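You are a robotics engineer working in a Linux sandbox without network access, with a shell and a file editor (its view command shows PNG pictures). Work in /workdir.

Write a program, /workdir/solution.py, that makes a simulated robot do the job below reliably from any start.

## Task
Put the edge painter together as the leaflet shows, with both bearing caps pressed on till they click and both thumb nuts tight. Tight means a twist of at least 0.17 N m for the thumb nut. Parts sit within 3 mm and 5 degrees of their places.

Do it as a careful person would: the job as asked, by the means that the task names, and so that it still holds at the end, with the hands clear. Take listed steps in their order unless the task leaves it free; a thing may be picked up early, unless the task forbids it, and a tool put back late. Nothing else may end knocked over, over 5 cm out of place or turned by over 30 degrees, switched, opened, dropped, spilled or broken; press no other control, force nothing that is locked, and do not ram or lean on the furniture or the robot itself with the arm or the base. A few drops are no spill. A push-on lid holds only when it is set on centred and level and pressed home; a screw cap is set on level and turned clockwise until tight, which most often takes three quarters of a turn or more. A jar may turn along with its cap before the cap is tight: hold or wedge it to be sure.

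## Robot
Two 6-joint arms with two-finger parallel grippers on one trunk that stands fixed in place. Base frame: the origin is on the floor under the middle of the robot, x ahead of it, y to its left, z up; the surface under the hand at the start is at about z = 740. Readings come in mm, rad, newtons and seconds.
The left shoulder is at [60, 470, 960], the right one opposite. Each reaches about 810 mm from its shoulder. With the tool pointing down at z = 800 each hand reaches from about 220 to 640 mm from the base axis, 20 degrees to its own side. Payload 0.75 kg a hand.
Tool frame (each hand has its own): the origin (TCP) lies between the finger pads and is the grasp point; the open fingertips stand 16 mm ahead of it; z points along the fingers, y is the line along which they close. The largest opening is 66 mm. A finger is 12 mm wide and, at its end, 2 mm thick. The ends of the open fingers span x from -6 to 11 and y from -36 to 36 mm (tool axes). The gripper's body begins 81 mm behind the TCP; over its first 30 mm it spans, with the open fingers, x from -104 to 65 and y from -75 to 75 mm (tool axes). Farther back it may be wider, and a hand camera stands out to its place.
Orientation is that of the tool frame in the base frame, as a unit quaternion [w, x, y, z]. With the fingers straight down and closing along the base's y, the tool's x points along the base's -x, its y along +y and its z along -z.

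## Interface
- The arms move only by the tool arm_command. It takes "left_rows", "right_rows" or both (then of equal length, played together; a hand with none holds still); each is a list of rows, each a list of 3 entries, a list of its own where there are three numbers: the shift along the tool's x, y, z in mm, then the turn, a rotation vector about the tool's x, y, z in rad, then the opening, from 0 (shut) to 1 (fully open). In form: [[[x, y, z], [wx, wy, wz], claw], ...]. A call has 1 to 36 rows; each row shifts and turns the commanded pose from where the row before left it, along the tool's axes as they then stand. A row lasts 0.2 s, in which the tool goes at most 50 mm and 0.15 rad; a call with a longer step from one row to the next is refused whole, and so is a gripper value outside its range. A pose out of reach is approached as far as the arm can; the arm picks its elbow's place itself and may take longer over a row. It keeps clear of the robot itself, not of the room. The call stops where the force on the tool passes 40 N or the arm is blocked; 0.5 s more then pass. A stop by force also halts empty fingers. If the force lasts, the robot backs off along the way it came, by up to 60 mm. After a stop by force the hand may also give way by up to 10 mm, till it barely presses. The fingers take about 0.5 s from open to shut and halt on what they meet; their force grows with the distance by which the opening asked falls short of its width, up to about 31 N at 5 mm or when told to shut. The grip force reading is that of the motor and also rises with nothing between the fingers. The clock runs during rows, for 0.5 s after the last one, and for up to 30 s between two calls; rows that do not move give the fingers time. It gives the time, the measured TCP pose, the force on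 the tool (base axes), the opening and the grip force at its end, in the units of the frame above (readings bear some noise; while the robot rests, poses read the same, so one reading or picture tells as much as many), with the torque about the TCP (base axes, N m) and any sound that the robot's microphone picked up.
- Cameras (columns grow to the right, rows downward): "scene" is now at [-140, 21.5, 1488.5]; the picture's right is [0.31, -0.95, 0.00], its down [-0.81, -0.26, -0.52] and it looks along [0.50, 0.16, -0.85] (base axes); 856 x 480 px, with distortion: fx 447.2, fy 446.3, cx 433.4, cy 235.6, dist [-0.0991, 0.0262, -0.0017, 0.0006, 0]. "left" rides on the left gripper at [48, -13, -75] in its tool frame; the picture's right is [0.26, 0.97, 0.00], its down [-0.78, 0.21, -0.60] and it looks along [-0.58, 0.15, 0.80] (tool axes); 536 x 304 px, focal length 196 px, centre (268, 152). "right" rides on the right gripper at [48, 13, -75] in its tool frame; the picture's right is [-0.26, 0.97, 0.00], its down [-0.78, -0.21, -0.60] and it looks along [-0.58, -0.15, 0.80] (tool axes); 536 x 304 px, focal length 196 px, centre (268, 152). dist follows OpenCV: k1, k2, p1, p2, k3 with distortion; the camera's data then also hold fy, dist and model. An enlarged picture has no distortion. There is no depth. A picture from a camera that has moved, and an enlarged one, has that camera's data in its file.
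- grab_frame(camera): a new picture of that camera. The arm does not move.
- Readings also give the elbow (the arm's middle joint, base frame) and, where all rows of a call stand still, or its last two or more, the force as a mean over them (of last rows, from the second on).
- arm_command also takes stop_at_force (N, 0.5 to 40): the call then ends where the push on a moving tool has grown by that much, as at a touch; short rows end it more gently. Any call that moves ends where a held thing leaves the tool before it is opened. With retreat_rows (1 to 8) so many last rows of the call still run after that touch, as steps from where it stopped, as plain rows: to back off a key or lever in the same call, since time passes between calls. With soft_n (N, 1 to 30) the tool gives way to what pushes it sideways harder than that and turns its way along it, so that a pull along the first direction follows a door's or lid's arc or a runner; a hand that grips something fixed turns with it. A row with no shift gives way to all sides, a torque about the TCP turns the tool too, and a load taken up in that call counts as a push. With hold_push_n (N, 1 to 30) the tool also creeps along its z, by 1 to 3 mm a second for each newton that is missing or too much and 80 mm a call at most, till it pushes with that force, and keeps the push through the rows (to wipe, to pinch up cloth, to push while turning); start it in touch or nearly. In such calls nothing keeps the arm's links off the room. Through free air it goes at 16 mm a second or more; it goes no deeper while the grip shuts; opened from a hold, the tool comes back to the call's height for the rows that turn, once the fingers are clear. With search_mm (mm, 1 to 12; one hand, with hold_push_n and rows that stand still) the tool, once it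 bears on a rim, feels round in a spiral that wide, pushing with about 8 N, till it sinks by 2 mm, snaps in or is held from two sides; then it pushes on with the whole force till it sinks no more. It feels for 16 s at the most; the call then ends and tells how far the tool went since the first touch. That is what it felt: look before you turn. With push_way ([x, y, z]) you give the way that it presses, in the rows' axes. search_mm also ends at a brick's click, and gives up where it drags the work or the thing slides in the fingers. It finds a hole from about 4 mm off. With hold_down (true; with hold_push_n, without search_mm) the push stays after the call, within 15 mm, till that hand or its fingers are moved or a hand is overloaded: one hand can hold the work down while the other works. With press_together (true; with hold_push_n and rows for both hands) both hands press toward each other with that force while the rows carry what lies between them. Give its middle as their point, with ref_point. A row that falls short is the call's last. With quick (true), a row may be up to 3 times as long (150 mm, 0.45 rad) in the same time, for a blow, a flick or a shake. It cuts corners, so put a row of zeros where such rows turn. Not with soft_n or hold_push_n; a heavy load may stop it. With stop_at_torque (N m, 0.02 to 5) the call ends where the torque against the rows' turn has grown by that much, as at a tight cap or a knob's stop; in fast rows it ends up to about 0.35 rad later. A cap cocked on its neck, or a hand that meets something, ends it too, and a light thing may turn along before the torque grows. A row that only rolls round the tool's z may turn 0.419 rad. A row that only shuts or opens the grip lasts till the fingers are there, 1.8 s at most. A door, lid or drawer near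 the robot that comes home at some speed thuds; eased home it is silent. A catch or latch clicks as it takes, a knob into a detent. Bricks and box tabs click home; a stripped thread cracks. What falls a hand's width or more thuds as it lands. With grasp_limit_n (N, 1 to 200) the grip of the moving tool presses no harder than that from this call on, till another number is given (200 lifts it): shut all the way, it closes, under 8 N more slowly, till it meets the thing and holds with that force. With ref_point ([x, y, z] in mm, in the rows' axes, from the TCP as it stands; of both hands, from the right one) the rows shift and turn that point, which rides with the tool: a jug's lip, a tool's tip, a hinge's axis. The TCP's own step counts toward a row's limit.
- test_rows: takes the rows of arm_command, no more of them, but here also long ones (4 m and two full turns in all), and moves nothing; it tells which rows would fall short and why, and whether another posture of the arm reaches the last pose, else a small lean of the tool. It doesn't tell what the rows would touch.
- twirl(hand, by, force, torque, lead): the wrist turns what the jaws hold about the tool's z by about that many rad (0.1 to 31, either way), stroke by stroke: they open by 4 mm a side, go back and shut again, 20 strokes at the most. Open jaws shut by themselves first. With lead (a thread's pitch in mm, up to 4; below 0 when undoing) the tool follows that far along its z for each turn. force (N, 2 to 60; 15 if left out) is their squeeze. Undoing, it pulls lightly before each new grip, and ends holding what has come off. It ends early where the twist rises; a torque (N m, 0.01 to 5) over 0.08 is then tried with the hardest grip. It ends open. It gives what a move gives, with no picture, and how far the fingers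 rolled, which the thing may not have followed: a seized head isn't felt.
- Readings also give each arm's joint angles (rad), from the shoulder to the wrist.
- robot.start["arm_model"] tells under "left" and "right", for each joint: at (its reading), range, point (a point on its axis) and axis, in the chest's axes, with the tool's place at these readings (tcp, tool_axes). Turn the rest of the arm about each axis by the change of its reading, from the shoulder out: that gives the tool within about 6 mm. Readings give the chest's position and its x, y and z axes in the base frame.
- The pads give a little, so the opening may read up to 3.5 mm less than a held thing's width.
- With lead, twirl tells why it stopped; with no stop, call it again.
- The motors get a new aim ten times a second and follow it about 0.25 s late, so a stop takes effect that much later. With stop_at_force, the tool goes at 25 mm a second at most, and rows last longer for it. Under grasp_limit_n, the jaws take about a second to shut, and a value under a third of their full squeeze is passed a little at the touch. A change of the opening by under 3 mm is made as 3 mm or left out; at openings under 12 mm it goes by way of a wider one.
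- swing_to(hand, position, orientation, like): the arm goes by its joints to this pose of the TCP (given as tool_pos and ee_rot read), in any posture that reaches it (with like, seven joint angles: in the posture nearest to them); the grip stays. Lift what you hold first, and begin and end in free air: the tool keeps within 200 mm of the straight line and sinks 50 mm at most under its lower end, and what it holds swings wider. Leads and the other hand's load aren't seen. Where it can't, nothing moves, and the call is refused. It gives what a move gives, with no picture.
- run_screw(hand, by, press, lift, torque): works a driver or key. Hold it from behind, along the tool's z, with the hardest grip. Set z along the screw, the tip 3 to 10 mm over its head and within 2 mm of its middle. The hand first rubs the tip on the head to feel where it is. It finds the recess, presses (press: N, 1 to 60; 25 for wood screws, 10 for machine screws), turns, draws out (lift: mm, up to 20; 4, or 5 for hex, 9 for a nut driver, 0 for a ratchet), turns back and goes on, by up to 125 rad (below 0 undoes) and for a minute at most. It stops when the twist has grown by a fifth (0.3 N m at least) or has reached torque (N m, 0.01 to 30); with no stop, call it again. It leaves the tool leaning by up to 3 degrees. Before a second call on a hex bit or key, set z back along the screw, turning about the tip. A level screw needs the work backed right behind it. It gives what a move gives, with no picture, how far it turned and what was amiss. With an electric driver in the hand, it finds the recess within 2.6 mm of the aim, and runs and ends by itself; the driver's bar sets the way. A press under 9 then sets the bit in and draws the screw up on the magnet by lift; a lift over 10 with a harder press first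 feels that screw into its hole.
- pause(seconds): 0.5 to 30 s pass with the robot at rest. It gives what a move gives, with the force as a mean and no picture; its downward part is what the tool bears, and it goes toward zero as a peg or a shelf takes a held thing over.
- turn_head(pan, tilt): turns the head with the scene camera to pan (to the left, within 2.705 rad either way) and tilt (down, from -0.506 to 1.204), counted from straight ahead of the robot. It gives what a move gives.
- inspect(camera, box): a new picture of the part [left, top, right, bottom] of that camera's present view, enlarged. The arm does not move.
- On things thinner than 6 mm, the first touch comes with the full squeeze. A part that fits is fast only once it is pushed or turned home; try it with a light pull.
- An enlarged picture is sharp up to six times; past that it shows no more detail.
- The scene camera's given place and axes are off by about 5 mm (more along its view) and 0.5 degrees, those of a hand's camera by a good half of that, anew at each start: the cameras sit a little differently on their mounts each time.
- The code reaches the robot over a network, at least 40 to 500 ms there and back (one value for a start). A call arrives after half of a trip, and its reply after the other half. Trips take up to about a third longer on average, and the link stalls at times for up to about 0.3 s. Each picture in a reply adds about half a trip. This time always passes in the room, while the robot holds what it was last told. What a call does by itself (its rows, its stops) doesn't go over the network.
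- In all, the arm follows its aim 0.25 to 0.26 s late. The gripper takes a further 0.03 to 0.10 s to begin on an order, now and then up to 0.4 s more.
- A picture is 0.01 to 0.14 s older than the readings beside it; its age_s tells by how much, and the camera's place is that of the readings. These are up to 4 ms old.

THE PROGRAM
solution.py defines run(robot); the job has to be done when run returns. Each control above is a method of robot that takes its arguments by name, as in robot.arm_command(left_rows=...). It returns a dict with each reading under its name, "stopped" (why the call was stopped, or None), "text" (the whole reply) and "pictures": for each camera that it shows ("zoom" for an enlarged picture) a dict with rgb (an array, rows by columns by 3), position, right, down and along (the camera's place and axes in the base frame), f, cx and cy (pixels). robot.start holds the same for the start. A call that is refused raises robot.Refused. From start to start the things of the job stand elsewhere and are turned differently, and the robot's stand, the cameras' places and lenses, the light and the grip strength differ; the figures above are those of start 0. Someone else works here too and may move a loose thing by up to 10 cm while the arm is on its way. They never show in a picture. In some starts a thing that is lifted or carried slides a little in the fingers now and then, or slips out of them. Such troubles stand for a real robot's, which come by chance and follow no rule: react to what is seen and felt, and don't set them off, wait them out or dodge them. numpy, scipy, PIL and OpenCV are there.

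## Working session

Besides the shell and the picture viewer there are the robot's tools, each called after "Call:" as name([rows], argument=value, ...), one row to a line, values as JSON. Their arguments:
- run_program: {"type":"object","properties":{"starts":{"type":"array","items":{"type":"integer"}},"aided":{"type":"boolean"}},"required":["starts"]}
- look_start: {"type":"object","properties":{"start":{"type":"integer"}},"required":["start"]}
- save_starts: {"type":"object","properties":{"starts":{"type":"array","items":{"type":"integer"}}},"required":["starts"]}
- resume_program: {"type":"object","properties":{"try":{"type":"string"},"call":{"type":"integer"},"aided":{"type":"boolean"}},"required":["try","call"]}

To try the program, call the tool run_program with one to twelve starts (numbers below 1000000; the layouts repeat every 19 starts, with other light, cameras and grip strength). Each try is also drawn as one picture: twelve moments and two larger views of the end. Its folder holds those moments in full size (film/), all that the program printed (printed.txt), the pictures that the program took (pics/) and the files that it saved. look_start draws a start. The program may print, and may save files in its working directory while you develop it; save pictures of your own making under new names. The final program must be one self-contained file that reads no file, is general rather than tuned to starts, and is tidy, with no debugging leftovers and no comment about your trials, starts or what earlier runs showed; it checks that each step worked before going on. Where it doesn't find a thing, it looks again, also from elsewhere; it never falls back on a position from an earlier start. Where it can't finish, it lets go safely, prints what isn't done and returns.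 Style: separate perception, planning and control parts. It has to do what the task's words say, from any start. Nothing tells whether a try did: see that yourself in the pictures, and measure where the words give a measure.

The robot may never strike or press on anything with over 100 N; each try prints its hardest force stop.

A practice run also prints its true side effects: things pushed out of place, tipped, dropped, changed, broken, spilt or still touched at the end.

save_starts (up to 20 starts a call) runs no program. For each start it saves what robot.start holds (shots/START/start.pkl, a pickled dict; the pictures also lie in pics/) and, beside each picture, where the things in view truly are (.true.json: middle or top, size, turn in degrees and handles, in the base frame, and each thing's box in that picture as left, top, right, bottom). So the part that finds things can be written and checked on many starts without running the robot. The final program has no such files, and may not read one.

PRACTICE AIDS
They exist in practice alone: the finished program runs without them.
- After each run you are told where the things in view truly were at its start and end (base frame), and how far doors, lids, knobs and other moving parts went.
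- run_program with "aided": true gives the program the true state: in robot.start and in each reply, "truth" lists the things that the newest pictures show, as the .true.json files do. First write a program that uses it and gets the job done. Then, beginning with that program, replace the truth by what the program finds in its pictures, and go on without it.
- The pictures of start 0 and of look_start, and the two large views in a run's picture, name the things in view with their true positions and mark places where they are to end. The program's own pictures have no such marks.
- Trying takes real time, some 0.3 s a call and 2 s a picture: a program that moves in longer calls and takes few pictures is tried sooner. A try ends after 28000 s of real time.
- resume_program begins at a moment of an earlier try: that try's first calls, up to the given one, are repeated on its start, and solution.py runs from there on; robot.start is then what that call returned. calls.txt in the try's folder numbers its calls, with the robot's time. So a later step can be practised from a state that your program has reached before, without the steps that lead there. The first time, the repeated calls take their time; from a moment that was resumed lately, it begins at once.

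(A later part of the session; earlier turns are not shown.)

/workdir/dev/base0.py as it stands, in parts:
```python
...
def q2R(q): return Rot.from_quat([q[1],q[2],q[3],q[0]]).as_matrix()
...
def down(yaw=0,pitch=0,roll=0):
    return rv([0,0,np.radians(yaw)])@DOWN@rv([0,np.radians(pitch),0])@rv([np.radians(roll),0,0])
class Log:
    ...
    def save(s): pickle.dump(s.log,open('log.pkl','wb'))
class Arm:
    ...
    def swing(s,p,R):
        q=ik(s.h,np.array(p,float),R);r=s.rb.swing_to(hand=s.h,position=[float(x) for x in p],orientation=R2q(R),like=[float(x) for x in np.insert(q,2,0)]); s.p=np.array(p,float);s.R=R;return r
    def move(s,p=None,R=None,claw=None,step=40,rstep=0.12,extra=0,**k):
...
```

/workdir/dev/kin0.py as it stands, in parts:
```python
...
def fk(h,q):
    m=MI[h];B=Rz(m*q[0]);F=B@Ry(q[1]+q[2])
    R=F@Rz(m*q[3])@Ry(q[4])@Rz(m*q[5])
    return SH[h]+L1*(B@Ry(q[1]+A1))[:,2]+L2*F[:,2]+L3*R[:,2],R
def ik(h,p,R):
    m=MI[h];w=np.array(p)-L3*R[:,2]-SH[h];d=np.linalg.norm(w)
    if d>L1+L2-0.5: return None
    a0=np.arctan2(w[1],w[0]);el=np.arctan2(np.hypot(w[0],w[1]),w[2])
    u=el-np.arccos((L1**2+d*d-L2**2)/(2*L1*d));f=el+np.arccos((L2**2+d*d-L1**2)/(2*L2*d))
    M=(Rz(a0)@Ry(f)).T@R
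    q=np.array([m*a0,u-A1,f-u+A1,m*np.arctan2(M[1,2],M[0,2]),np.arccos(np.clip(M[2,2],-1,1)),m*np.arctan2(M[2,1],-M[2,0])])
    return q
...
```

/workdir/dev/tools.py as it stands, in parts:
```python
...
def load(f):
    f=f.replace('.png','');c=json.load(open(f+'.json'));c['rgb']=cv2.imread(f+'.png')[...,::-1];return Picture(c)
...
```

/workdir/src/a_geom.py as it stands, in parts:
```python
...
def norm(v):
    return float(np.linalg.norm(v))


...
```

Call:
run_program(starts=[1], aided=true)

```text
start 1: the program ran to its end; ended at 237 s after 176 calls; force stops 0; side effects: none; picture: runs/007_start1/film.png
truly, at the start (base frame, mm): edge painter frame middle [400.0, 95.0, 772.0], turned 173.0 degrees; paint trough middle [498.0, 245.0, 751.0], turned 34.0 degrees; paint roller middle [402.0, 231.0, 764.0], turned -66.0 degrees; paint wiper middle [227.0, 136.0, 751.0], turned -139.0 degrees; guide deck middle [427.0, -96.0, 748.0], turned 54.0 degrees; bearing cap middle [495.0, 179.0, 745.0], turned -14.0 degrees; bearing cap middle [413.0, 336.0, 745.0], turned -74.0 degrees; thumb nut middle [296.0, 241.0, 747.0], turned -138.0 degrees; thumb nut middle [246.0, -114.0, 747.0], turned 77.0 degrees; roller cradle middle [402.0, 231.0, 754.0], turned -66.0 degrees; oval turn lock middle [395.0, 445.0, 749.0], turned -90.0 degrees; name card frame middle [480.0, 450.0, 744.0], turned -90.0 degrees; case lid middle [390.0, -300.0, 767.0], turned 0.0 degrees; knurled handle nut middle [320.0, 460.0, 748.0], turned -90.0 degrees; edge painter leaflet middle [666.0, 52.0, 873.0], turned -89.0 degrees; knurled handle nut middle [265.0, 460.0, 748.0], turned -90.0 degrees
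truly, at the end (base frame, mm): edge painter frame middle [400.0, 95.0, 772.0], turned 173.0 degrees; paint trough middle [498.0, 245.0, 751.0], turned 34.0 degrees; paint roller middle [402.0, 231.0, 764.0], turned -66.0 degrees; paint wiper middle [227.0, 136.0, 751.0], turned -139.0 degrees; guide deck middle [427.0, -96.0, 748.0], turned 54.0 degrees; bearing cap middle [495.0, 179.0, 745.0], turned -14.0 degrees; bearing cap middle [413.0, 336.0, 745.0], turned -74.0 degrees; thumb nut middle [296.0, 241.0, 747.0], turned -138.0 degrees; thumb nut middle [246.0, -114.0, 747.0], turned 77.0 degrees; roller cradle middle [402.0, 231.0, 754.0], turned -66.0 degrees; edge painter leaflet middle [666.0, 52.0, 873.0], turned -89.0 degrees; name card frame middle [480.0, 450.0, 744.0], turned -90.0 degrees; oval turn lock middle [395.0, 445.0, 749.0], turned -90.0 degrees; case lid middle [390.0, -300.0, 767.0], turned 0.0 degrees; long divider middle [336.0, -540.0, 762.0], turned -90.0 degrees; short divider middle [304.0, -540.0, 762.0], turned -90.0 degrees
[0.232, 0.518, 0.0, 1.707, 0.112, 1.107, -2.691] 
[391.33 147.53 871.3 ] [ 0.7   0.41  1.66  0.21  0.97 -1.11] 937.0197186607932
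134  t=189.5 cmd [391.33 147.53 871.3 ] err [-0.33  1.47 -2.3 ] rot [ 0.13  0.07 -0.02] F [0.1, 0.5, 2.9] T [0.06, 0.06, -0.01] gap 66.0 0.1 q [0.695, 0.415, 0.0, 1.663, 0.211, 0.963, -1.112] 
[408.67  42.47 871.3 ] [ 0.94  0.97  0.64 -0.14  1.68  2.38] 937.0197186607932
139  t=195.6 cmd [408.67  42.47 871.3 ] err [ -2.27   4.73 -25.1 ] rot [ 2.1   1.61 -0.24] F [4.8, -6.6, -0.1] T [0.11, 0.05, 0.02] gap 66.0 0.0 q [0.937, 1.014, 0.0, 0.651, -0.143, 1.674, 2.377] 
[452.53 103.67 871.3 ] [ 0.71  0.9   0.77  0.12  1.64 -2.56] 937.0197186607932
144  t=202.9 cmd [452.53 103.67 871.3 ] err [ -4.83   2.63 -23.1 ] rot [ 1.57  1.94 -0.07] F [5.7, -4.3, 0.5] T [0.03, 0.07, -0.01] gap 66.0 0.0 q [0.71, 0.942, 0.0, 0.784, 0.117, 1.634, -2.559] 
[347.47  86.33 871.3 ] [ 0.99  0.45  1.59 -0.19  0.97  0.97] 937.0197186607932
149  t=209.1 cmd [347.47  86.33 871.3 ] err [-0.27  1.77 -1.3 ] rot [ 0.19  0.26 -0.13] F [0.4, -0.2, 1.6] T [0.08, 0.02, 0.03] gap 66.0 0.1 q [0.991, 0.454, 0.0, 1.595, -0.19, 0.972, 0.963] 
[366.31 200.29 842.43] [ 0.82  0.34  1.9  -0.26  0.85  1.41] 908.1415433028831
154  t=213.4 cmd [366.31 200.29 842.43] err [-0.51 -0.49 -2.13] rot [ 0.3   0.46 -0.18] F [0.2, -1.2, 0.7] T [0.08, 0.06, 0.03] gap 66.0 0.1 q [0.819, 0.351, 0.0, 1.887, -0.257, 0.862, 1.395] 
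[437.69 261.71 842.43] [ 0.43  0.51  1.59  0.17  1.18 -2.37] 908.1415433028831
159  t=220.2 cmd [437.69 261.71 842.43] err [-0.09 -1.01  0.47] rot [ 0.35  0.39 -0.03] F [1.0, 0.3, 1.9] T [0.06, 0.06, -0.02] gap 66.0 0.0 q [0.435, 0.522, 0.0, 1.583, 0.166, 1.189, -2.361] 
[371.29 266.69 842.43] [ 0.51  0.2   2.12  0.2   0.66 -0.79] 908.1415433028831
164  t=225.4 cmd [371.29 266.69 842.43] err [ 0.11  1.31 -0.93] rot [ 0.32  0.29 -0.05] F [0.5, 0.0, 2.3] T [0.07, 0.06, 0.01] gap 66.0 0.0 q [0.51, 0.204, 0.0, 2.117, 0.195, 0.67, -0.787] 
[468.18 208.56 829.43] [ 0.65  0.57  1.54 -0.24  0.97  1.37] 895.1415433028831
169  t=231.2 cmd [468.18 208.56 829.43] err [-0.68  0.54 -1.83] rot [ 0.1   0.26 -0.06] F [1.2, -0.6, 1.7] T [0.04, 0.09, 0.01] gap 66.0 0.1 q [0.649, 0.578, 0.0, 1.539, -0.236, 0.976, 1.37] 
[534.44 215.18 829.43] [ 0.53  0.97  0.79 -0.09  1.57  2.7 ] 895.1415433028831
174  t=236.5 cmd [534.44 215.18 829.43] err [-2.84  1.22 -9.33] rot [ 0.66  1.06 -0.27] F [1.2, -1.5, 1.1] T [0.05, 0.08, 0.01] gap 66.0 0.0 q [0.527, 0.986, 0.0, 0.791, -0.093, 1.574, 2.693]
```

```bash
cd /workdir; python3 -c "import matplotlib" ; cat > /tmp/p.py <<'EOF'
import pickle,numpy as np
np.set_printoptions(suppress=True,precision=1,linewidth=220)
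q0,rec=pickle.load(open('runs/007_start1/fr.pkl','rb'));print(q0)
for i,(t,d,a,b) in enumerate(rec):
    if i<44 and i%2: continue
    f=lambda v:' '.join('%5.1f'%x for x in v*1000)
    print('%5.1f'%t,f(d),'|',f(a['left']),'|',f(b['left']),'|',f(b['right']))
EOF
python3 /tmp/p.py
```

```text
{'left': array([ 0.7,  0.6,  1.3, -0. ,  1.2, -0. ]), 'right': array([0.5, 0.7, 1.2, 0. , 1.3, 0. ])}
  3.6   0.0   0.0  -0.0   0.0   0.0   0.0 |  -1.6   5.7  13.7  -3.0   1.0   3.5 |  -1.5   4.8  14.8  -2.0   0.1   3.8 |   1.6  10.4   0.5   2.6   5.0   2.5
  5.2   6.0   6.0  -6.0   6.0   6.0   6.0 |   2.4  12.7   6.7   3.0   3.0   2.5 |   3.2   9.6  10.0   2.8   0.5   4.4 |   5.4   9.6   5.4   1.5  -3.0   6.7
  6.8  12.0  12.0 -12.0  12.0  12.0  12.0 |   9.4  19.7   1.7   9.0  12.0   7.5 |   9.0  18.7   3.1   7.7  11.7   8.6 |  11.5  18.1   2.0   8.3   6.8   9.0
  8.4  18.0  18.0 -18.0  18.0  18.0  18.0 |  16.4  23.7  -2.3  17.0  13.0  17.5 |  16.1  22.6  -1.6  15.4  14.2  19.5 |  14.8  24.7  -4.6  21.8  15.3  12.8
 10.0  24.0  24.0 -24.0  24.0  24.0  24.0 |  23.4  30.7  -7.3  21.0  15.0  24.5 |  22.9  29.6  -5.3  21.8  15.1  24.1 |  20.4  29.1 -10.4  21.8  23.0  16.5
 11.7  30.0  30.0 -30.0  30.0  30.0  30.0 |  30.4  35.7 -16.3  24.0  24.0  31.5 |  29.9  33.1 -13.2  23.5  23.1  32.6 |  25.5  35.7 -16.4  29.3  24.2  27.9
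 13.3  24.0  24.0 -24.0  24.0  24.0  24.0 |  26.4  37.7 -17.3  24.0  26.0  28.5 |  27.4  34.3 -15.7  23.4  24.4  30.2 |  25.0  39.8 -22.4  26.7  24.7  28.2
 14.9  18.0  18.0 -18.0  18.0  18.0  18.0 |  21.4  37.7 -19.3  23.0  26.0  23.5 |  21.2  34.5 -15.4  22.4  22.2  24.2 |  21.4  37.8 -18.8  19.9  23.2  18.0
 16.7  12.0  12.0 -12.0  12.0  12.0  12.0 |  14.4  37.7 -19.3  16.0  20.0  10.5 |  14.4  34.0 -14.4  13.9  18.2  11.9 |  15.6  38.0 -12.5  11.7  19.1  12.3
 18.3   6.0   6.0  -6.0   6.0   6.0   6.0 |   5.4  37.7  -9.3  16.0  12.0   2.5 |   5.2  34.9  -5.0  16.3   9.2   1.8 |   8.6  39.5  -3.1  11.5   8.3   7.1
 20.0   0.0   0.0  -0.0   0.0   0.0   0.0 |   2.4  37.7  -0.3   5.0   1.0   2.5 |   2.0  34.6   1.9   4.2   0.2   2.7 |   4.7  38.9   0.9  -0.9   0.0   4.6
 21.6  -6.0  -6.0   6.0  -6.0  -6.0  -6.0 |  -4.6  35.7  -0.3   0.0   1.0  -1.5 |  -5.4  33.2   3.4  -0.8  -0.5  -1.1 |  -3.6  37.4   4.1  -0.7   0.3  -1.8
 23.2 -12.0 -12.0  12.0 -12.0 -12.0 -12.0 | -10.6  35.7   4.7 -10.0  -4.0 -11.5 | -10.1  33.3   7.9 -10.5  -6.4 -10.6 |  -9.0  35.1   7.5  -8.1  -3.2 -11.5
 24.9 -18.0 -18.0  18.0 -18.0 -18.0 -18.0 | -17.6  32.7  13.7 -12.0 -13.0 -18.5 | -17.8  30.3  14.9 -11.4 -12.5 -18.0 | -15.6  25.4  19.6 -13.7 -16.6 -16.5
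 26.5 -24.0 -24.0  24.0 -24.0 -24.0 -24.0 | -23.6  23.7  20.7 -19.0 -23.0 -29.5 | -23.4  22.4  21.8 -19.6 -21.9 -29.5 | -22.4  20.2  27.0 -19.5 -23.7 -21.4
 28.1 -30.0 -30.0  30.0 -30.0 -30.0 -30.0 | -27.6  21.7  22.7 -28.0 -25.0 -32.5 | -28.6  19.7  25.2 -27.1 -24.8 -33.8 | -28.6  17.7  30.5 -26.7 -27.2 -23.6
 29.7 -24.0 -24.0  24.0 -24.0 -24.0 -24.0 | -27.6  16.7  29.7 -28.0 -30.0 -24.5 | -27.0  15.0  31.5 -28.2 -30.0 -22.8 | -27.4  17.3  29.7 -26.7 -25.8 -22.4
 31.3 -18.0 -18.0  18.0 -18.0 -18.0 -18.0 | -20.6  16.7  29.7 -23.0 -25.0 -18.5 | -19.8  14.4  30.4 -24.8 -24.9 -19.5 | -22.6  16.3  29.6 -22.0 -23.8 -20.9
 32.8 -12.0 -12.0  12.0 -12.0 -12.0 -12.0 | -15.6  16.7  20.7 -14.0 -16.0 -18.5 | -15.0  13.3  23.5 -13.8 -18.0 -16.9 | -15.4  15.3  26.3 -14.7 -17.0 -15.9
 34.5  -6.0  -6.0   6.0  -6.0  -6.0  -6.0 |  -8.6  16.7   8.7 -10.0  -4.0 -13.5 |  -8.9  13.2  10.8  -9.6  -6.4 -12.3 |  -8.9  14.6  13.8  -7.6  -9.8  -9.6
 36.1  -0.0  -0.0   0.0  -0.0  -0.0  -0.0 |  -3.6  16.7   2.7  -2.0   1.0  -1.5 |  -3.9  14.5   5.3  -1.4   1.7  -1.3 |  -3.4  16.0  10.6  -2.4  -5.1  -7.4
 37.8   6.0   6.0  -6.0   6.0   6.0   6.0 |   3.4  16.7   2.7   5.0   3.0   3.5 |   2.8  15.0   3.4   5.5   3.1   5.0 |   5.2  14.6  10.0   3.0  -0.4   6.1
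 40.2   9.0   9.0  -9.0   9.0   9.0   9.0 |   7.4  18.7  -2.3   5.0   8.0   5.5 |   8.3  16.6  -0.5   4.3   7.9   9.1 |   6.3  17.2  -0.2  10.1   9.3   7.2
 42.8   9.0   9.0  -9.0   9.0   9.0   9.0 |   7.4  19.7  -4.3   5.0   8.0   5.5 |   8.3  15.9   0.4   5.6   5.1   8.6 |   6.0  16.5   0.9  11.5   6.4   6.6
 47.4   9.0   9.0  -9.0   9.0   9.0   9.0 |   9.4  19.7  -5.3   5.0  10.0   7.5 |   9.4  19.1  -5.6   4.3  10.5   8.2 |   6.1  18.6  -2.4  11.5   7.7   4.8
 56.0   9.0   9.0  -9.0   9.0   9.0   9.0 |   9.4  23.7  -9.3   7.0  10.0   7.5 |   8.8  19.5  -4.9   8.2   8.1   6.3 |   6.7  21.3  -4.9  12.1   9.4   5.2
 72.5   9.0   9.0  -9.0   9.0   9.0   9.0 |  10.4  25.7  -9.3   7.0  12.0   7.5 |   9.3  24.1  -8.4   7.6  11.4   7.0 |   8.4  23.6  -4.2   8.8   9.4   5.8
 73.3 -30.0 -30.0  30.0 -30.0 -30.0 -30.0 | -29.6  21.7  16.7 -24.0 -20.0 -31.5 | -29.2  20.4  18.8 -22.9 -20.3 -31.5 | -27.9  23.2   9.7 -25.1 -14.3 -27.6
 74.4 -30.0 -30.0  30.0 -30.0 -30.0 -30.0 | -29.6  19.7  18.7 -24.0 -22.0 -32.5 | -29.1  18.0  21.0 -25.6 -21.4 -33.1 | -28.0  23.2   8.8 -27.1 -12.8 -27.2
 75.5 -30.0 -30.0  30.0 -30.0 -30.0 -30.0 | -29.6  19.7  20.7 -24.0 -22.0 -32.5 | -29.2  17.7  21.2 -25.6 -21.3 -30.7 | -28.2  22.9   9.0 -27.1 -12.7 -27.3
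 77.1 -30.0 -30.0  30.0 -30.0 -30.0 -30.0 | -29.6  18.7  20.7 -26.0 -22.0 -32.5 | -29.4  16.9  22.3 -25.6 -21.5 -30.9 | -28.3  22.0   9.5 -27.1 -12.4 -27.4
 79.7 -30.0 -30.0  30.0 -30.0 -30.0 -30.0 | -29.6  16.7  22.7 -26.0 -22.0 -32.5 | -30.0  15.0  23.4 -25.6 -20.8 -31.4 | -28.4  19.7  12.3 -27.7 -14.9 -27.4
 84.2 -30.0 -30.0  30.0 -30.0 -30.0 -30.0 | -30.6  14.7  23.7 -26.0 -23.0 -32.5 | -29.9  12.7  26.5 -26.2 -23.5 -31.1 | -28.9  17.3  13.5 -28.2 -15.6 -25.8
 92.8 -30.0 -30.0  30.0 -30.0 -30.0 -30.0 | -30.6  11.7  25.7 -26.0 -23.0 -32.5 | -31.1   8.2  28.7 -27.5 -25.1 -31.8 | -30.0  14.1  14.2 -26.7 -15.5 -27.3
109.4 -30.0 -30.0  30.0 -30.0 -30.0 -30.0 | -30.6   5.7  25.7 -26.0 -25.0 -32.5 | -31.7   3.6  28.7 -26.6 -24.8 -32.8 | -29.0  10.4  13.9 -29.7 -14.9 -25.6
110.2   1.5  -1.6   7.7   1.3  -6.4   4.3 |  -3.6   5.7  16.7  -2.0  -8.0  -6.5 |  -2.9   4.9  18.0  -1.4  -7.7  -4.7 |   0.0  10.3   3.6  -1.4   3.2   2.0
111.2  15.6  11.4  -8.4 -15.2  -7.5   0.5 |  12.4  18.7   4.7 -14.0  -8.0  -1.5 |  12.6  16.8   5.5 -14.7  -7.1   0.8 |  13.9  19.5  -4.8 -13.8   3.9   2.6
112.5 -27.9  -2.6 -15.0  -8.8  -6.5  -3.8 | -29.6  18.7   1.7  -9.0  -8.0  -6.5 | -28.8  15.5   4.9  -9.6  -9.2  -6.4 | -23.6  20.1  -7.1 -12.3  -3.5   0.1
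113.2   4.9  12.5  -1.5  16.4  -8.0   4.2 |   2.4  18.7   6.7  12.0 -15.0   0.5 |   2.3  16.6  10.0  12.8 -15.9   1.9 |   2.4  21.3  -8.3  14.0  -2.4   2.3
114.2  10.8   1.1  -8.9 -11.1  -5.5   2.6 |   9.4  18.7   4.7  -9.0 -13.0   2.5 |   8.7  16.8   7.3  -7.3 -13.2   2.6 |   7.6  22.6  -9.5  -9.0  -0.1   3.3
115.4 -12.1  -2.5  -1.9   6.5   2.6   4.3 |  -8.6  18.7   2.7   3.0   1.0   2.5 |  -7.8  16.2   6.2   3.3  -0.3   4.0 |  -9.2  23.4 -10.0   3.1   4.5   4.2
116.2  -7.8  -1.6   9.4  17.9 -15.1  18.2 |  -8.6  19.7   8.7  14.0 -11.0  14.5 |  -7.5  17.2   9.7  12.2 -11.8  15.7 |  -8.6  22.6   0.2  12.6  -9.6  16.3
117.3  16.2   9.4   3.2  -3.8  17.5  23.5 |  12.4  19.7   8.7  -3.0  12.0  21.5 |  12.3  17.3   9.9  -1.3  11.3  19.3 |  13.2  23.4   2.5  -3.9  23.3  22.2
118.5  21.6  15.8   4.3 -14.5  -0.1   7.9 |  19.4  30.7   8.7 -12.0   6.0  10.5 |  20.5  27.9   9.2 -12.7   7.4  11.8 |  17.6  25.1   2.6  -7.7  10.1   8.6
119.3 -15.5   4.7   5.2   8.4 -14.2  -7.9 | -11.6  30.7   8.7   5.0 -13.0  -4.5 | -11.9  27.6  10.3   3.9 -13.8  -2.9 | -11.0  24.8  10.0   4.1 -13.1  -6.2
120.3  -5.2 -14.0  20.9  -6.0   3.9  -3.1 |  -8.6  30.7  20.7  -2.0  -2.0  -4.5 |  -8.6  27.9  22.1  -3.6  -2.6  -3.3 |  -9.2  25.5  28.7  -3.1  -5.6  -0.4
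121.5  19.0  15.8   7.6 -26.4   0.6   8.2 |  19.4  28.7  22.7 -26.0  -4.0  12.5 |  20.5  27.2  23.9 -27.5  -3.9  12.6 |  16.3  25.2  29.4 -25.4  -3.5   8.6
122.2  12.0  -7.4  21.9 -15.8  -7.9  11.2 |  16.4  28.7  20.7 -16.0  -4.0  10.5 |  15.8  27.9  22.2 -16.2  -2.5  11.0 |  15.2  23.0  32.6 -20.6  -9.9  12.0
123.2   0.6  24.0   2.3  -7.6  -4.5 -13.1 |   5.4  30.7  11.7 -12.0  -2.0  -8.5 |   6.7  27.6  14.9 -13.5  -4.5  -8.0 |   6.5  23.9  31.7 -10.4 -17.4  -7.9
124.4 -15.3   7.6   7.0  15.5  -9.1  20.3 | -11.6  30.7   9.7  10.0  -2.0  21.5 | -11.5  29.3  10.0   9.7  -0.2  21.4 |  -8.2  25.4  24.3  13.1 -13.7  16.3
125.2  -3.4  18.9  -5.2  -8.8   3.0  12.4 |  -6.6  30.7   4.7  -5.0   1.0  12.5 |  -6.4  27.5   8.5  -3.2  -1.2  12.1 |  -3.5  25.5  15.7  -6.0  -4.1  16.2
126.2   1.9  -7.0 -16.1 -16.8   6.0  11.9 |  -1.6  28.7  -7.3 -14.0  10.0  12.5 |  -1.9  28.7  -6.9 -12.5  11.8  12.6 |   3.0  25.4  -9.9 -17.9  10.5  17.5
127.4  -2.0 -12.9  10.5 -15.4  -8.6   7.5 |  -1.6  28.7  11.7 -14.0  -6.0   3.5 |  -1.7  27.1  15.4 -14.8  -8.3   5.6 |   2.9  24.7  13.5 -17.4 -10.3  15.7
128.2 -27.0   4.6  -7.0   1.3  -0.9   2.4 | -25.6  28.7   8.7  -2.0  -6.0   0.5 | -26.6  27.7   9.9  -1.8  -3.5   1.5 | -21.9  24.1   1.7   2.1  -3.5   3.9
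129.2   8.3  -9.1  17.1   8.7  10.1  14.0 |   2.4  28.7  15.7   5.0   6.0   9.5 |   2.3  26.9  16.9   7.1   6.8  10.2 |   8.0  23.0  19.4   8.0  11.6  13.3
130.4   9.5  10.1   0.9 -17.1  -1.6  -9.2 |   5.4  28.7   1.7 -12.0  10.0 -10.5 |   6.0  26.3   4.7 -12.8   8.9  -7.3 |   8.6  23.6  18.8 -13.6  -1.1  -2.5
131.4 -17.1   3.1  -6.8 -12.4 -12.5   3.2 | -13.6  28.7   1.7 -12.0  -4.0   0.5 | -14.6  26.6   2.7 -11.6  -4.7  -0.3 | -15.7  25.4   3.1  -7.9  -3.6  -1.7
132.4   4.3  15.9  -0.2  12.5  16.8  13.8 |   2.4  28.7   1.7  10.0  17.0  12.5 |   2.9  26.3   3.1   9.8  16.1  14.4 |   3.8  22.6  13.4   5.7  10.4  18.5
133.6 -28.4  14.7   4.1   5.1   4.5   4.6 | -27.6  28.7   1.7   9.0  17.0   2.5 | -27.5  26.5   3.4   8.8  15.7   3.3 | -22.6  26.1   8.4   5.4  13.9   8.7
134.4   3.8  -4.3 -22.8  -1.3  -9.6  13.0 |  -1.6  28.7  -9.3   5.0  -1.0   7.5 |  -2.1  26.1  -7.6   6.1  -1.5   6.2 |   1.0  24.0   5.7   1.9  -9.3  12.2
135.4  -3.5   1.0 -10.2  -6.1  -0.1 -17.8 |  -1.6  28.7 -11.3  -2.0   1.0 -17.5 |  -2.0  27.3  -9.5  -2.2   1.9 -16.2 |  -0.2  22.4   4.7  -1.9  -3.8 -14.6
136.6   3.6  -1.3 -14.2 -28.8   6.2  -3.6 |  -1.6  28.7 -11.3 -21.0   6.0  -8.5 |  -1.5  26.4  -9.5 -20.9   6.5  -9.5 |   1.6  24.8   0.3 -24.9   0.4  -8.6
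137.4  -6.4  -2.8  21.8  -0.6   1.0 -17.8 |  -3.6  28.7  13.7  -3.0   6.0 -18.5 |  -3.6  27.1  15.0  -3.2   7.2 -17.5 |   2.0  23.1  27.6  -8.0   3.3 -13.1
138.5  19.8  11.0  12.8   0.6  11.0   4.5 |  17.4  28.7  15.7  -2.0  17.0   2.5 |  18.6  28.3  14.4  -1.9  19.3   4.3 |  17.1  21.7  32.2   2.6   3.8   3.4
139.7   7.4  -1.8 -17.7  12.3 -23.2  -2.9 |   9.4  26.7 -23.3  10.0  -6.0  -3.5 |  10.1  25.2 -20.2  10.0  -8.2  -1.9 |  11.9  23.4  14.0  12.1 -26.2   1.8Traceback (most recent call last):
  File "<string>", line 1, in <module>
    import matplotlib
ModuleNotFoundError: No module named 'matplotlib'
```

```bash
cd /workdir; cat > dev/e5.py <<'EOF'
def run(robot):
    rb=Log(robot)
    try: main(rb)
    finally: rb.save()
def main(rb):
    L=Arm(rb,'left');h='left';Arm(rb,'right').swing([350,-380,1050],down())
    L.swing([450,160,900],down(-40));L.move([450,160,880],extra=2)
    q0=ik(h,L.p,L.R);f=lambda v:' '.join('%5.1f'%x for x in v*1000)
    def note(r,d): print('%5.1f'%r['clock'],f(d),'|',f(np.array(r[h+'_joint angles'])[[0,1,3,4,5,6]]-q0),'|',f(ik(h,np.array(r[h+'_tool_pos']),q2R(r[h+'_ee_rot']))-q0))
    def go(d,n=1,sw=False):
        p,R=fk(h,q0+d)
        if sw: r=L.swing(p,R)
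        else:
            r=L.move(p,R,step=max(np.linalg.norm(p-L.p)/n*1.001,1e-6))
        note(r,d)
    E=np.eye(6)*1e-3
    print('zero')
    for k in range(5): go(0*E[0])
    print('tiny')
    for k in range(8): go(0.1*(k%2)*E[0])
    print('q0')
    for k in range(12): go(2*k*E[0])
    print('q4')
    for k in range(12): go(22*E[0]+3*k*E[4])
    print('q4 back 3 rows')
    for k in range(12): go(22*E[0]+3*(11-k)*E[4],3)
    print('q3 swing')
    for k in range(12): go(22*E[0]+3*k*E[3],sw=True)
    print('q0 back and forth')
    for k in range(10): go((22-20*(k%2))*E[0]+33*E[3])
EOF
cat dev/base0.py dev/kin0.py dev/e5.py > solution.py
```

```text
(no output)
```

Call:
run_program(starts=[1])

```text
start 1: the program ran to its end; ended at 65 s after 74 calls; force stops 0; side effects: none; picture: runs/008_start1/film.png
truly, at the start (base frame, mm): edge painter frame middle [400.0, 95.0, 772.0], turned 173.0 degrees; paint trough middle [498.0, 245.0, 751.0], turned 34.0 degrees; paint roller middle [402.0, 231.0, 764.0], turned -66.0 degrees; paint wiper middle [227.0, 136.0, 751.0], turned -139.0 degrees; guide deck middle [427.0, -96.0, 748.0], turned 54.0 degrees; bearing cap middle [495.0, 179.0, 745.0], turned -14.0 degrees; bearing cap middle [413.0, 336.0, 745.0], turned -74.0 degrees; thumb nut middle [296.0, 241.0, 747.0], turned -138.0 degrees; thumb nut middle [246.0, -114.0, 747.0], turned 77.0 degrees; roller cradle middle [402.0, 231.0, 754.0], turned -66.0 degrees; oval turn lock middle [395.0, 445.0, 749.0], turned -90.0 degrees; name card frame middle [480.0, 450.0, 744.0], turned -90.0 degrees; case lid middle [390.0, -300.0, 767.0], turned 0.0 degrees; knurled handle nut middle [320.0, 460.0, 748.0], turned -90.0 degrees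; edge painter leaflet middle [666.0, 52.0, 873.0], turned -89.0 degrees; knurled handle nut middle [265.0, 460.0, 748.0], turned -90.0 degrees
truly, at the end (base frame, mm): edge painter frame middle [400.0, 95.0, 772.0], turned 173.0 degrees; paint trough middle [498.0, 245.0, 751.0], turned 34.0 degrees; paint roller middle [402.0, 231.0, 764.0], turned -66.0 degrees; paint wiper middle [227.0, 136.0, 751.0], turned -139.0 degrees; guide deck middle [427.0, -96.0, 748.0], turned 54.0 degrees; bearing cap middle [495.0, 179.0, 745.0], turned -14.0 degrees; bearing cap middle [413.0, 336.0, 745.0], turned -74.0 degrees; thumb nut middle [296.0, 241.0, 747.0], turned -138.0 degrees; thumb nut middle [246.0, -114.0, 747.0], turned 77.0 degrees; roller cradle middle [402.0, 231.0, 754.0], turned -66.0 degrees; edge painter leaflet middle [666.0, 52.0, 873.0], turned -89.0 degrees; case lid middle [390.0, -300.0, 767.0], turned 0.0 degrees; oval turn lock middle [395.0, 445.0, 749.0], turned -90.0 degrees; name card frame middle [480.0, 450.0, 744.0], turned -90.0 degrees; long divider middle [336.0, -540.0, 762.0], turned -90.0 degrees; short divider middle [304.0, -540.0, 762.0], turned -90.0 degrees
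4.3
 49.1  22.0   0.0   0.0   3.0   0.0   0.0 |  21.4  16.7   6.7   0.0  -4.0   5.5 |  21.9  15.5   7.2  -1.7  -3.0   5.7
 49.9  22.0   0.0   0.0   6.0   0.0   0.0 |  21.4  16.7   6.7   5.0  -1.0  -4.5 |  21.3  15.1   7.5   6.3   0.7  -4.6
 50.7  22.0   0.0   0.0   9.0   0.0   0.0 |  21.4  16.7   6.7   5.0   1.0  -4.5 |  21.5  15.2   7.0   6.3   1.2  -4.5
 51.5  22.0   0.0   0.0  12.0   0.0   0.0 |  21.4  16.7   4.7   7.0  -1.0   0.5 |  21.6  14.9   7.9   7.7  -2.0   2.2
 52.3  22.0   0.0   0.0  15.0   0.0   0.0 |  21.4  16.7   4.7  14.0   3.0   0.5 |  21.9  15.6   4.9  13.8   4.6   2.3
 53.1  22.0   0.0   0.0  18.0   0.0   0.0 |  21.4  16.7   4.7  14.0   3.0   0.5 |  21.6  14.6   6.7  15.1   1.3   1.6
 53.9  22.0   0.0   0.0  21.0   0.0   0.0 |  21.4  16.7   2.7  16.0   3.0   0.5 |  21.0  14.5   7.3  17.1   0.2   2.1
 54.6  22.0   0.0   0.0  24.0   0.0   0.0 |  21.4  16.7   2.7  16.0   3.0   0.5 |  21.0  14.5   7.3  17.1   0.2   2.1
 55.4  22.0   0.0   0.0  27.0   0.0   0.0 |  21.4  16.7   2.7  23.0   5.0   0.5 |  22.0  14.8   5.7  22.5   3.9   2.1
 56.2  22.0   0.0   0.0  30.0   0.0   0.0 |  21.4  16.7   2.7  23.0   3.0   0.5 |  21.3  15.9   4.1  24.4   3.7   0.8
 57.0  22.0   0.0   0.0  33.0   0.0   0.0 |  21.4  16.7   2.7  28.0   5.0   0.5 |  21.7  14.7   6.8  29.2   2.9   1.4
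q0 back and forth
 57.8  22.0   0.0   0.0  33.0   0.0   0.0 |  21.4  18.7   2.7  28.0   1.0   0.5 |  22.1  15.4   5.8  28.5   1.2   2.0
 58.8   2.0   0.0   0.0  33.0   0.0   0.0 |   3.4  18.7   4.7  30.0  -2.0  -1.5 |   3.9  17.0   3.6  29.6  -0.4  -0.1
 59.5  22.0   0.0   0.0  33.0   0.0   0.0 |  16.4  18.7   8.7  31.0  -6.0  -1.5 |  15.8  15.4  10.4  31.1  -8.3  -1.6
 60.5   2.0   0.0   0.0  33.0   0.0   0.0 |   5.4  18.7   9.7  31.0  -8.0  -1.5 |   5.4  16.0  12.3  31.7  -8.7  -1.5
 61.3  22.0   0.0   0.0  33.0   0.0   0.0 |  19.4  18.7   9.7  31.0  -1.0   2.5 |  18.2  14.9  13.2  31.9  -2.5   3.1
 62.1   2.0   0.0   0.0  33.0   0.0   0.0 |   3.4  18.7   9.7  31.0  -1.0  -1.5 |   2.8  14.9  12.4  33.7  -2.2  -0.2
 62.9  22.0   0.0   0.0  33.0   0.0   0.0 |  17.4  18.7   8.7  33.0  -1.0  -3.5 |  16.3  16.0  10.2  33.8  -1.2  -3.8
 63.7   2.0   0.0   0.0  33.0   0.0   0.0 |   3.4  18.7   8.7  33.0  -1.0  -3.5 |   3.9  16.0   9.2  33.7   0.1  -1.6
 64.5  22.0   0.0   0.0  33.0   0.0   0.0 |  17.4  18.7   6.7  35.0  -1.0  -3.5 |  17.2  14.7  11.0  35.2  -3.3  -1.6
 65.2   2.0   0.0   0.0  33.0   0.0   0.0 |   7.4  18.7   1.7  33.0   5.0   0.5 |   6.3  15.6   4.1  33.0   3.6   1.2
```

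```bash
cd /workdir; cat runs/008_start1/printed.txt
```

```text
zero
  5.2   0.0   0.0   0.0   0.0   0.0   0.0 |  -1.6   9.7  -2.3   0.0   3.0   2.5 |  -0.9   7.3   0.2  -1.3   1.4   3.6
  6.0   0.0   0.0   0.0   0.0   0.0   0.0 |  -1.6   9.7  -2.3   0.0   3.0   2.5 |  -0.8   7.2  -0.0  -0.6   3.5   3.5
  6.8   0.0   0.0   0.0   0.0   0.0   0.0 |  -1.6   9.7  -0.3   0.0   3.0   2.5 |  -0.8   7.0   1.1  -0.6   2.6   3.4
  7.6   0.0   0.0   0.0   0.0   0.0   0.0 |  -1.6   9.7  -0.3   0.0   3.0   2.5 |  -1.4   6.7   2.8   1.4   0.7   2.1
  8.4   0.0   0.0   0.0   0.0   0.0   0.0 |  -1.6   9.7  -0.3   0.0   3.0   2.5 |  -1.9   7.5   2.0   2.0   2.5  -0.4
tiny
  9.2   0.0   0.0   0.0   0.0   0.0   0.0 |  -1.6   9.7  -0.3   0.0   3.0   2.5 |  -1.9   7.3   3.1   2.0   1.6  -0.4
 10.0   0.1   0.0   0.0   0.0   0.0   0.0 |  -1.6  11.7  -0.3   0.0   3.0   0.5 |  -1.8   7.3   3.9   2.0   0.9  -0.3
 10.8   0.0   0.0   0.0   0.0   0.0   0.0 |  -1.6  11.7   1.7   0.0   3.0   0.5 |  -1.4   9.4   1.9   0.7   3.3   2.3
 11.6   0.1   0.0   0.0   0.0   0.0   0.0 |  -1.6  11.7   1.7   0.0   3.0   0.5 |  -1.6   9.4   2.6   0.7   2.6   2.2
 12.3   0.0   0.0   0.0   0.0   0.0   0.0 |  -1.6  11.7   1.7   2.0   1.0   0.5 |  -1.6   9.2   3.7   0.7   1.7   2.2
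 13.1   0.1   0.0   0.0   0.0   0.0   0.0 |  -1.6  11.7   1.7   2.0   1.0   0.5 |  -1.3   9.5   4.2   0.7   0.9   2.4
 13.9   0.0   0.0   0.0   0.0   0.0   0.0 |  -1.6  11.7   2.7   2.0   1.0   0.5 |  -1.5  10.7   2.5   1.4   3.3   2.1
 14.7   0.1   0.0   0.0   0.0   0.0   0.0 |  -1.6  11.7   2.7   2.0   1.0   0.5 |  -1.4  10.6   3.3   1.4   2.5   2.2
q0
 15.5   0.0   0.0   0.0   0.0   0.0   0.0 |  -1.6  11.7   2.7   2.0   1.0   0.5 |  -1.2  10.6   4.0   1.4   1.8   2.3
 16.3   2.0   0.0   0.0   0.0   0.0   0.0 |  -1.6  11.7   2.7   2.0   1.0   0.5 |  -1.7  10.5   4.3   1.4   1.7   1.9
 17.1   4.0   0.0   0.0   0.0   0.0   0.0 |  -1.6  11.7   2.7   2.0   1.0   0.5 |  -1.5  10.3   4.9   1.4   1.2   2.0
 17.9   6.0   0.0   0.0   0.0   0.0   0.0 |   3.4  12.7   2.7   0.0  -2.0   2.5 |   3.7  11.2   4.0   0.7  -0.7   1.2
 18.7   8.0   0.0   0.0   0.0   0.0   0.0 |   5.4  12.7   2.7   0.0  -2.0   2.5 |   5.7  11.3   3.8   0.8  -0.6   3.1
 19.5  10.0   0.0   0.0   0.0   0.0   0.0 |   7.4  12.7   2.7   0.0  -1.0  -1.5 |   7.5   9.8   6.9  -1.3  -1.5   1.2
 20.2  12.0   0.0   0.0   0.0   0.0   0.0 |  10.4  12.7   2.7   0.0   1.0  -1.5 |  10.4  10.5   6.4  -1.2  -1.7   0.3
 21.0  14.0   0.0   0.0   0.0   0.0   0.0 |  12.4  12.7   2.7   0.0   1.0  -1.5 |  12.1  10.0   6.8  -1.2  -1.6   0.1
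 21.8  16.0   0.0   0.0   0.0   0.0   0.0 |  12.4  12.7   2.7   0.0   1.0  -1.5 |  12.2  10.1   6.3  -1.2  -1.2   0.3
 22.6  18.0   0.0   0.0   0.0   0.0   0.0 |  14.4  12.7   2.7   0.0   1.0   2.5 |  15.4  10.4   5.4  -1.2  -0.6   3.4
 23.4  20.0   0.0   0.0   0.0   0.0   0.0 |  16.4  12.7   2.7   0.0   3.0  -1.5 |  15.2  10.6   5.4  -0.5   1.1   0.4
 24.2  22.0   0.0   0.0   0.0   0.0   0.0 |  16.4  12.7   1.7   0.0   3.0  -1.5 |  16.4  11.7   3.5   0.2   3.7  -0.5
q4
 25.0  22.0   0.0   0.0   0.0   0.0   0.0 |  17.4  12.7   1.7   0.0   3.0  -1.5 |  16.5  11.9   3.2   0.2   3.9  -0.4
 25.8  22.0   0.0   0.0   0.0   3.0   0.0 |  17.4  12.7   1.7   0.0   3.0  -1.5 |  16.8  12.0   3.4   0.2   3.6  -0.1
 26.6  22.0   0.0   0.0   0.0   6.0   0.0 |  17.4  14.7   1.7   0.0   3.0  -1.5 |  16.9  11.8   4.0   0.2   3.1   0.0
 27.3  22.0   0.0   0.0   0.0   9.0   0.0 |  17.4  14.7   8.7   0.0   3.0  -1.5 |  18.4  11.6  10.2  -0.4   1.6  -0.8
 28.1  22.0   0.0   0.0   0.0  12.0   0.0 |  17.4  14.7   8.7   0.0   8.0  -1.5 |  17.9  12.4   9.6  -0.4   7.8  -1.4
 28.9  22.0   0.0   0.0   0.0  15.0   0.0 |  17.4  14.7   8.7   0.0   8.0  -1.5 |  18.1  12.6   9.2  -0.4   7.9  -1.2
 29.8  22.0   0.0   0.0   0.0  18.0   0.0 |  17.4  14.7   8.7   0.0  13.0  -1.5 |  18.8  12.1  10.6  -1.0  11.5  -0.3
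 30.5  22.0   0.0   0.0   0.0  21.0   0.0 |  19.4  14.7   6.7   0.0  13.0  -1.5 |  19.1  11.9  10.5  -1.0  11.7   0.0
 31.3  22.0   0.0   0.0   0.0  24.0   0.0 |  19.4  14.7   6.7   0.0  20.0  -1.5 |  17.9  12.4   9.5   1.7  19.8  -2.0
 32.1  22.0   0.0   0.0   0.0  27.0   0.0 |  19.4  14.7   6.7   0.0  20.0  -1.5 |  18.1  12.2   9.9   1.7  19.6  -1.9
 32.9  22.0   0.0   0.0   0.0  30.0   0.0 |  19.4  14.7   6.7   0.0  27.0  -1.5 |  19.2  13.4   7.6  -0.1  27.7  -0.2
 33.7  22.0   0.0   0.0   0.0  33.0   0.0 |  19.4  14.7   6.7   0.0  27.0  -1.5 |  19.2  13.4   7.6  -0.1  27.7  -0.2
q4 back 3 rows
 34.5  22.0   0.0   0.0   0.0  33.0   0.0 |  19.4  14.7   6.7   0.0  27.0  -1.5 |  19.2  13.6   7.7  -0.1  27.4  -0.2
 35.7  22.0   0.0   0.0   0.0  30.0   0.0 |  19.4  14.7   6.7   0.0  27.0  -1.5 |  19.5  13.5   7.8  -0.1  27.4   0.1
 36.8  22.0   0.0   0.0   0.0  27.0   0.0 |  19.4  14.7   6.7   0.0  27.0  -1.5 |  19.6  13.7   7.4  -0.1  27.6   0.2
 38.0  22.0   0.0   0.0   0.0  24.0   0.0 |  19.4  14.7   6.7   2.0  27.0  -1.5 |  20.2  14.0   6.6  -0.1  28.1   0.8
 39.2  22.0   0.0   0.0   0.0  21.0   0.0 |  19.4  14.7   4.7   2.0  27.0  -1.5 |  19.6  12.2   8.9   1.2  25.0  -0.2
 40.4  22.0   0.0   0.0   0.0  18.0   0.0 |  21.4  16.7   4.7   0.0  19.0   2.5 |  20.6  14.5   5.6   0.5  17.8   3.6
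 41.6  22.0   0.0   0.0   0.0  15.0   0.0 |  21.4  16.7   4.7   0.0  19.0   2.5 |  20.6  14.7   5.8   0.5  17.5   3.6
 42.8  22.0   0.0   0.0   0.0  12.0   0.0 |  21.4  16.7   4.7   0.0  19.0   2.5 |  20.6  15.0   4.8   0.5  18.1   3.6
 44.0  22.0   0.0   0.0   0.0   9.0   0.0 |  21.4  16.7   4.7   0.0   8.0   2.5 |  20.3  13.5   8.0   1.0   5.7   3.1
 45.2  22.0   0.0   0.0   0.0   6.0   0.0 |  21.4  16.7   4.7   0.0   8.0   3.5 |  21.2  13.8   7.8  -0.9   6.2   4.6
 46.4  22.0   0.0   0.0   0.0   3.0   0.0 |  21.4  16.7   4.7   0.0   8.0   3.5 |  21.5  14.2   7.1  -0.9   6.6   4.9
 47.5  22.0   0.0   0.0   0.0   0.0   0.0 |  21.4  16.7   6.7   0.0  -2.0   3.5 |  21.1  15.5   6.4   0.3  -2.9   4.2
q3 swing
 48.4  22.0   0.0   0.0   0.0   0.0   0.0 |  21.4  16.7   6.7   0.0  -4.0   3.5 |  21.2  15.0   8.0   0.3  -4.0   4.3
 49.1  22.0   0.0   0.0   3.0   0.0   0.0 |  21.4  16.7   6.7   0.0  -4.0   5.5 |  21.9  15.5   7.2  -1.7  -3.0   5.7
 49.9  22.0   0.0   0.0   6.0   0.0   0.0 |  21.4  16.7   6.7   5.0  -1.0  -4.5 |  21.3  15.1   7.5   6.3   0.7  -4.6
 50.7  22.0   0.0   0.0   9.0   0.0   0.0 |  21.4  16.7   6.7   5.0   1.0  -4.5 |  21.5  15.2   7.0   6.3   1.2  -4.5
 51.5  22.0   0.0   0.0  12.0   0.0   0.0 |  21.4  16.7   4.7   7.0  -1.0   0.5 |  21.6  14.9   7.9   7.7  -2.0   2.2
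 52.3  22.0   0.0   0.0  15.0   0.0   0.0 |  21.4  16.7   4.7  14.0   3.0   0.5 |  21.9  15.6   4.9  13.8   4.6   2.3
 53.1  22.0   0.0   0.0  18.0   0.0   0.0 |  21.4  16.7   4.7  14.0   3.0   0.5 |  21.6  14.6   6.7  15.1   1.3   1.6
 53.9  22.0   0.0   0.0  21.0   0.0   0.0 |  21.4  16.7   2.7  16.0   3.0   0.5 |  21.0  14.5   7.3  17.1   0.2   2.1
 54.6  22.0   0.0   0.0  24.0   0.0   0.0 |  21.4  16.7   2.7  16.0   3.0   0.5 |  21.0  14.5   7.3  17.1   0.2   2.1
 55.4  22.0   0.0   0.0  27.0   0.0   0.0 |  21.4  16.7   2.7  23.0   5.0   0.5 |  22.0  14.8   5.7  22.5   3.9   2.1
 56.2  22.0   0.0   0.0  30.0   0.0   0.0 |  21.4  16.7   2.7  23.0   3.0   0.5 |  21.3  15.9   4.1  24.4   3.7   0.8
 57.0  22.0   0.0   0.0  33.0   0.0   0.0 |  21.4  16.7   2.7  28.0   5.0   0.5 |  21.7  14.7   6.8  29.2   2.9   1.4
q0 back and forth
 57.8  22.0   0.0   0.0  33.0   0.0   0.0 |  21.4  18.7   2.7  28.0   1.0   0.5 |  22.1  15.4   5.8  28.5   1.2   2.0
 58.8   2.0   0.0   0.0  33.0   0.0   0.0 |   3.4  18.7   4.7  30.0  -2.0  -1.5 |   3.9  17.0   3.6  29.6  -0.4  -0.1
 59.5  22.0   0.0   0.0  33.0   0.0   0.0 |  16.4  18.7   8.7  31.0  -6.0  -1.5 |  15.8  15.4  10.4  31.1  -8.3  -1.6
 60.5   2.0   0.0   0.0  33.0   0.0   0.0 |   5.4  18.7   9.7  31.0  -8.0  -1.5 |   5.4  16.0  12.3  31.7  -8.7  -1.5
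 61.3  22.0   0.0   0.0  33.0   0.0   0.0 |  19.4  18.7   9.7  31.0  -1.0   2.5 |  18.2  14.9  13.2  31.9  -2.5   3.1
 62.1   2.0   0.0   0.0  33.0   0.0   0.0 |   3.4  18.7   9.7  31.0  -1.0  -1.5 |   2.8  14.9  12.4  33.7  -2.2  -0.2
 62.9  22.0   0.0   0.0  33.0   0.0   0.0 |  17.4  18.7   8.7  33.0  -1.0  -3.5 |  16.3  16.0  10.2  33.8  -1.2  -3.8
 63.7   2.0   0.0   0.0  33.0   0.0   0.0 |   3.4  18.7   8.7  33.0  -1.0  -3.5 |   3.9  16.0   9.2  33.7   0.1  -1.6
 64.5  22.0   0.0   0.0  33.0   0.0   0.0 |  17.4  18.7   6.7  35.0  -1.0  -3.5 |  17.2  14.7  11.0  35.2  -3.3  -1.6
 65.2   2.0   0.0   0.0  33.0   0.0   0.0 |   7.4  18.7   1.7  33.0   5.0   0.5 |   6.3  15.6   4.1  33.0   3.6   1.2
```

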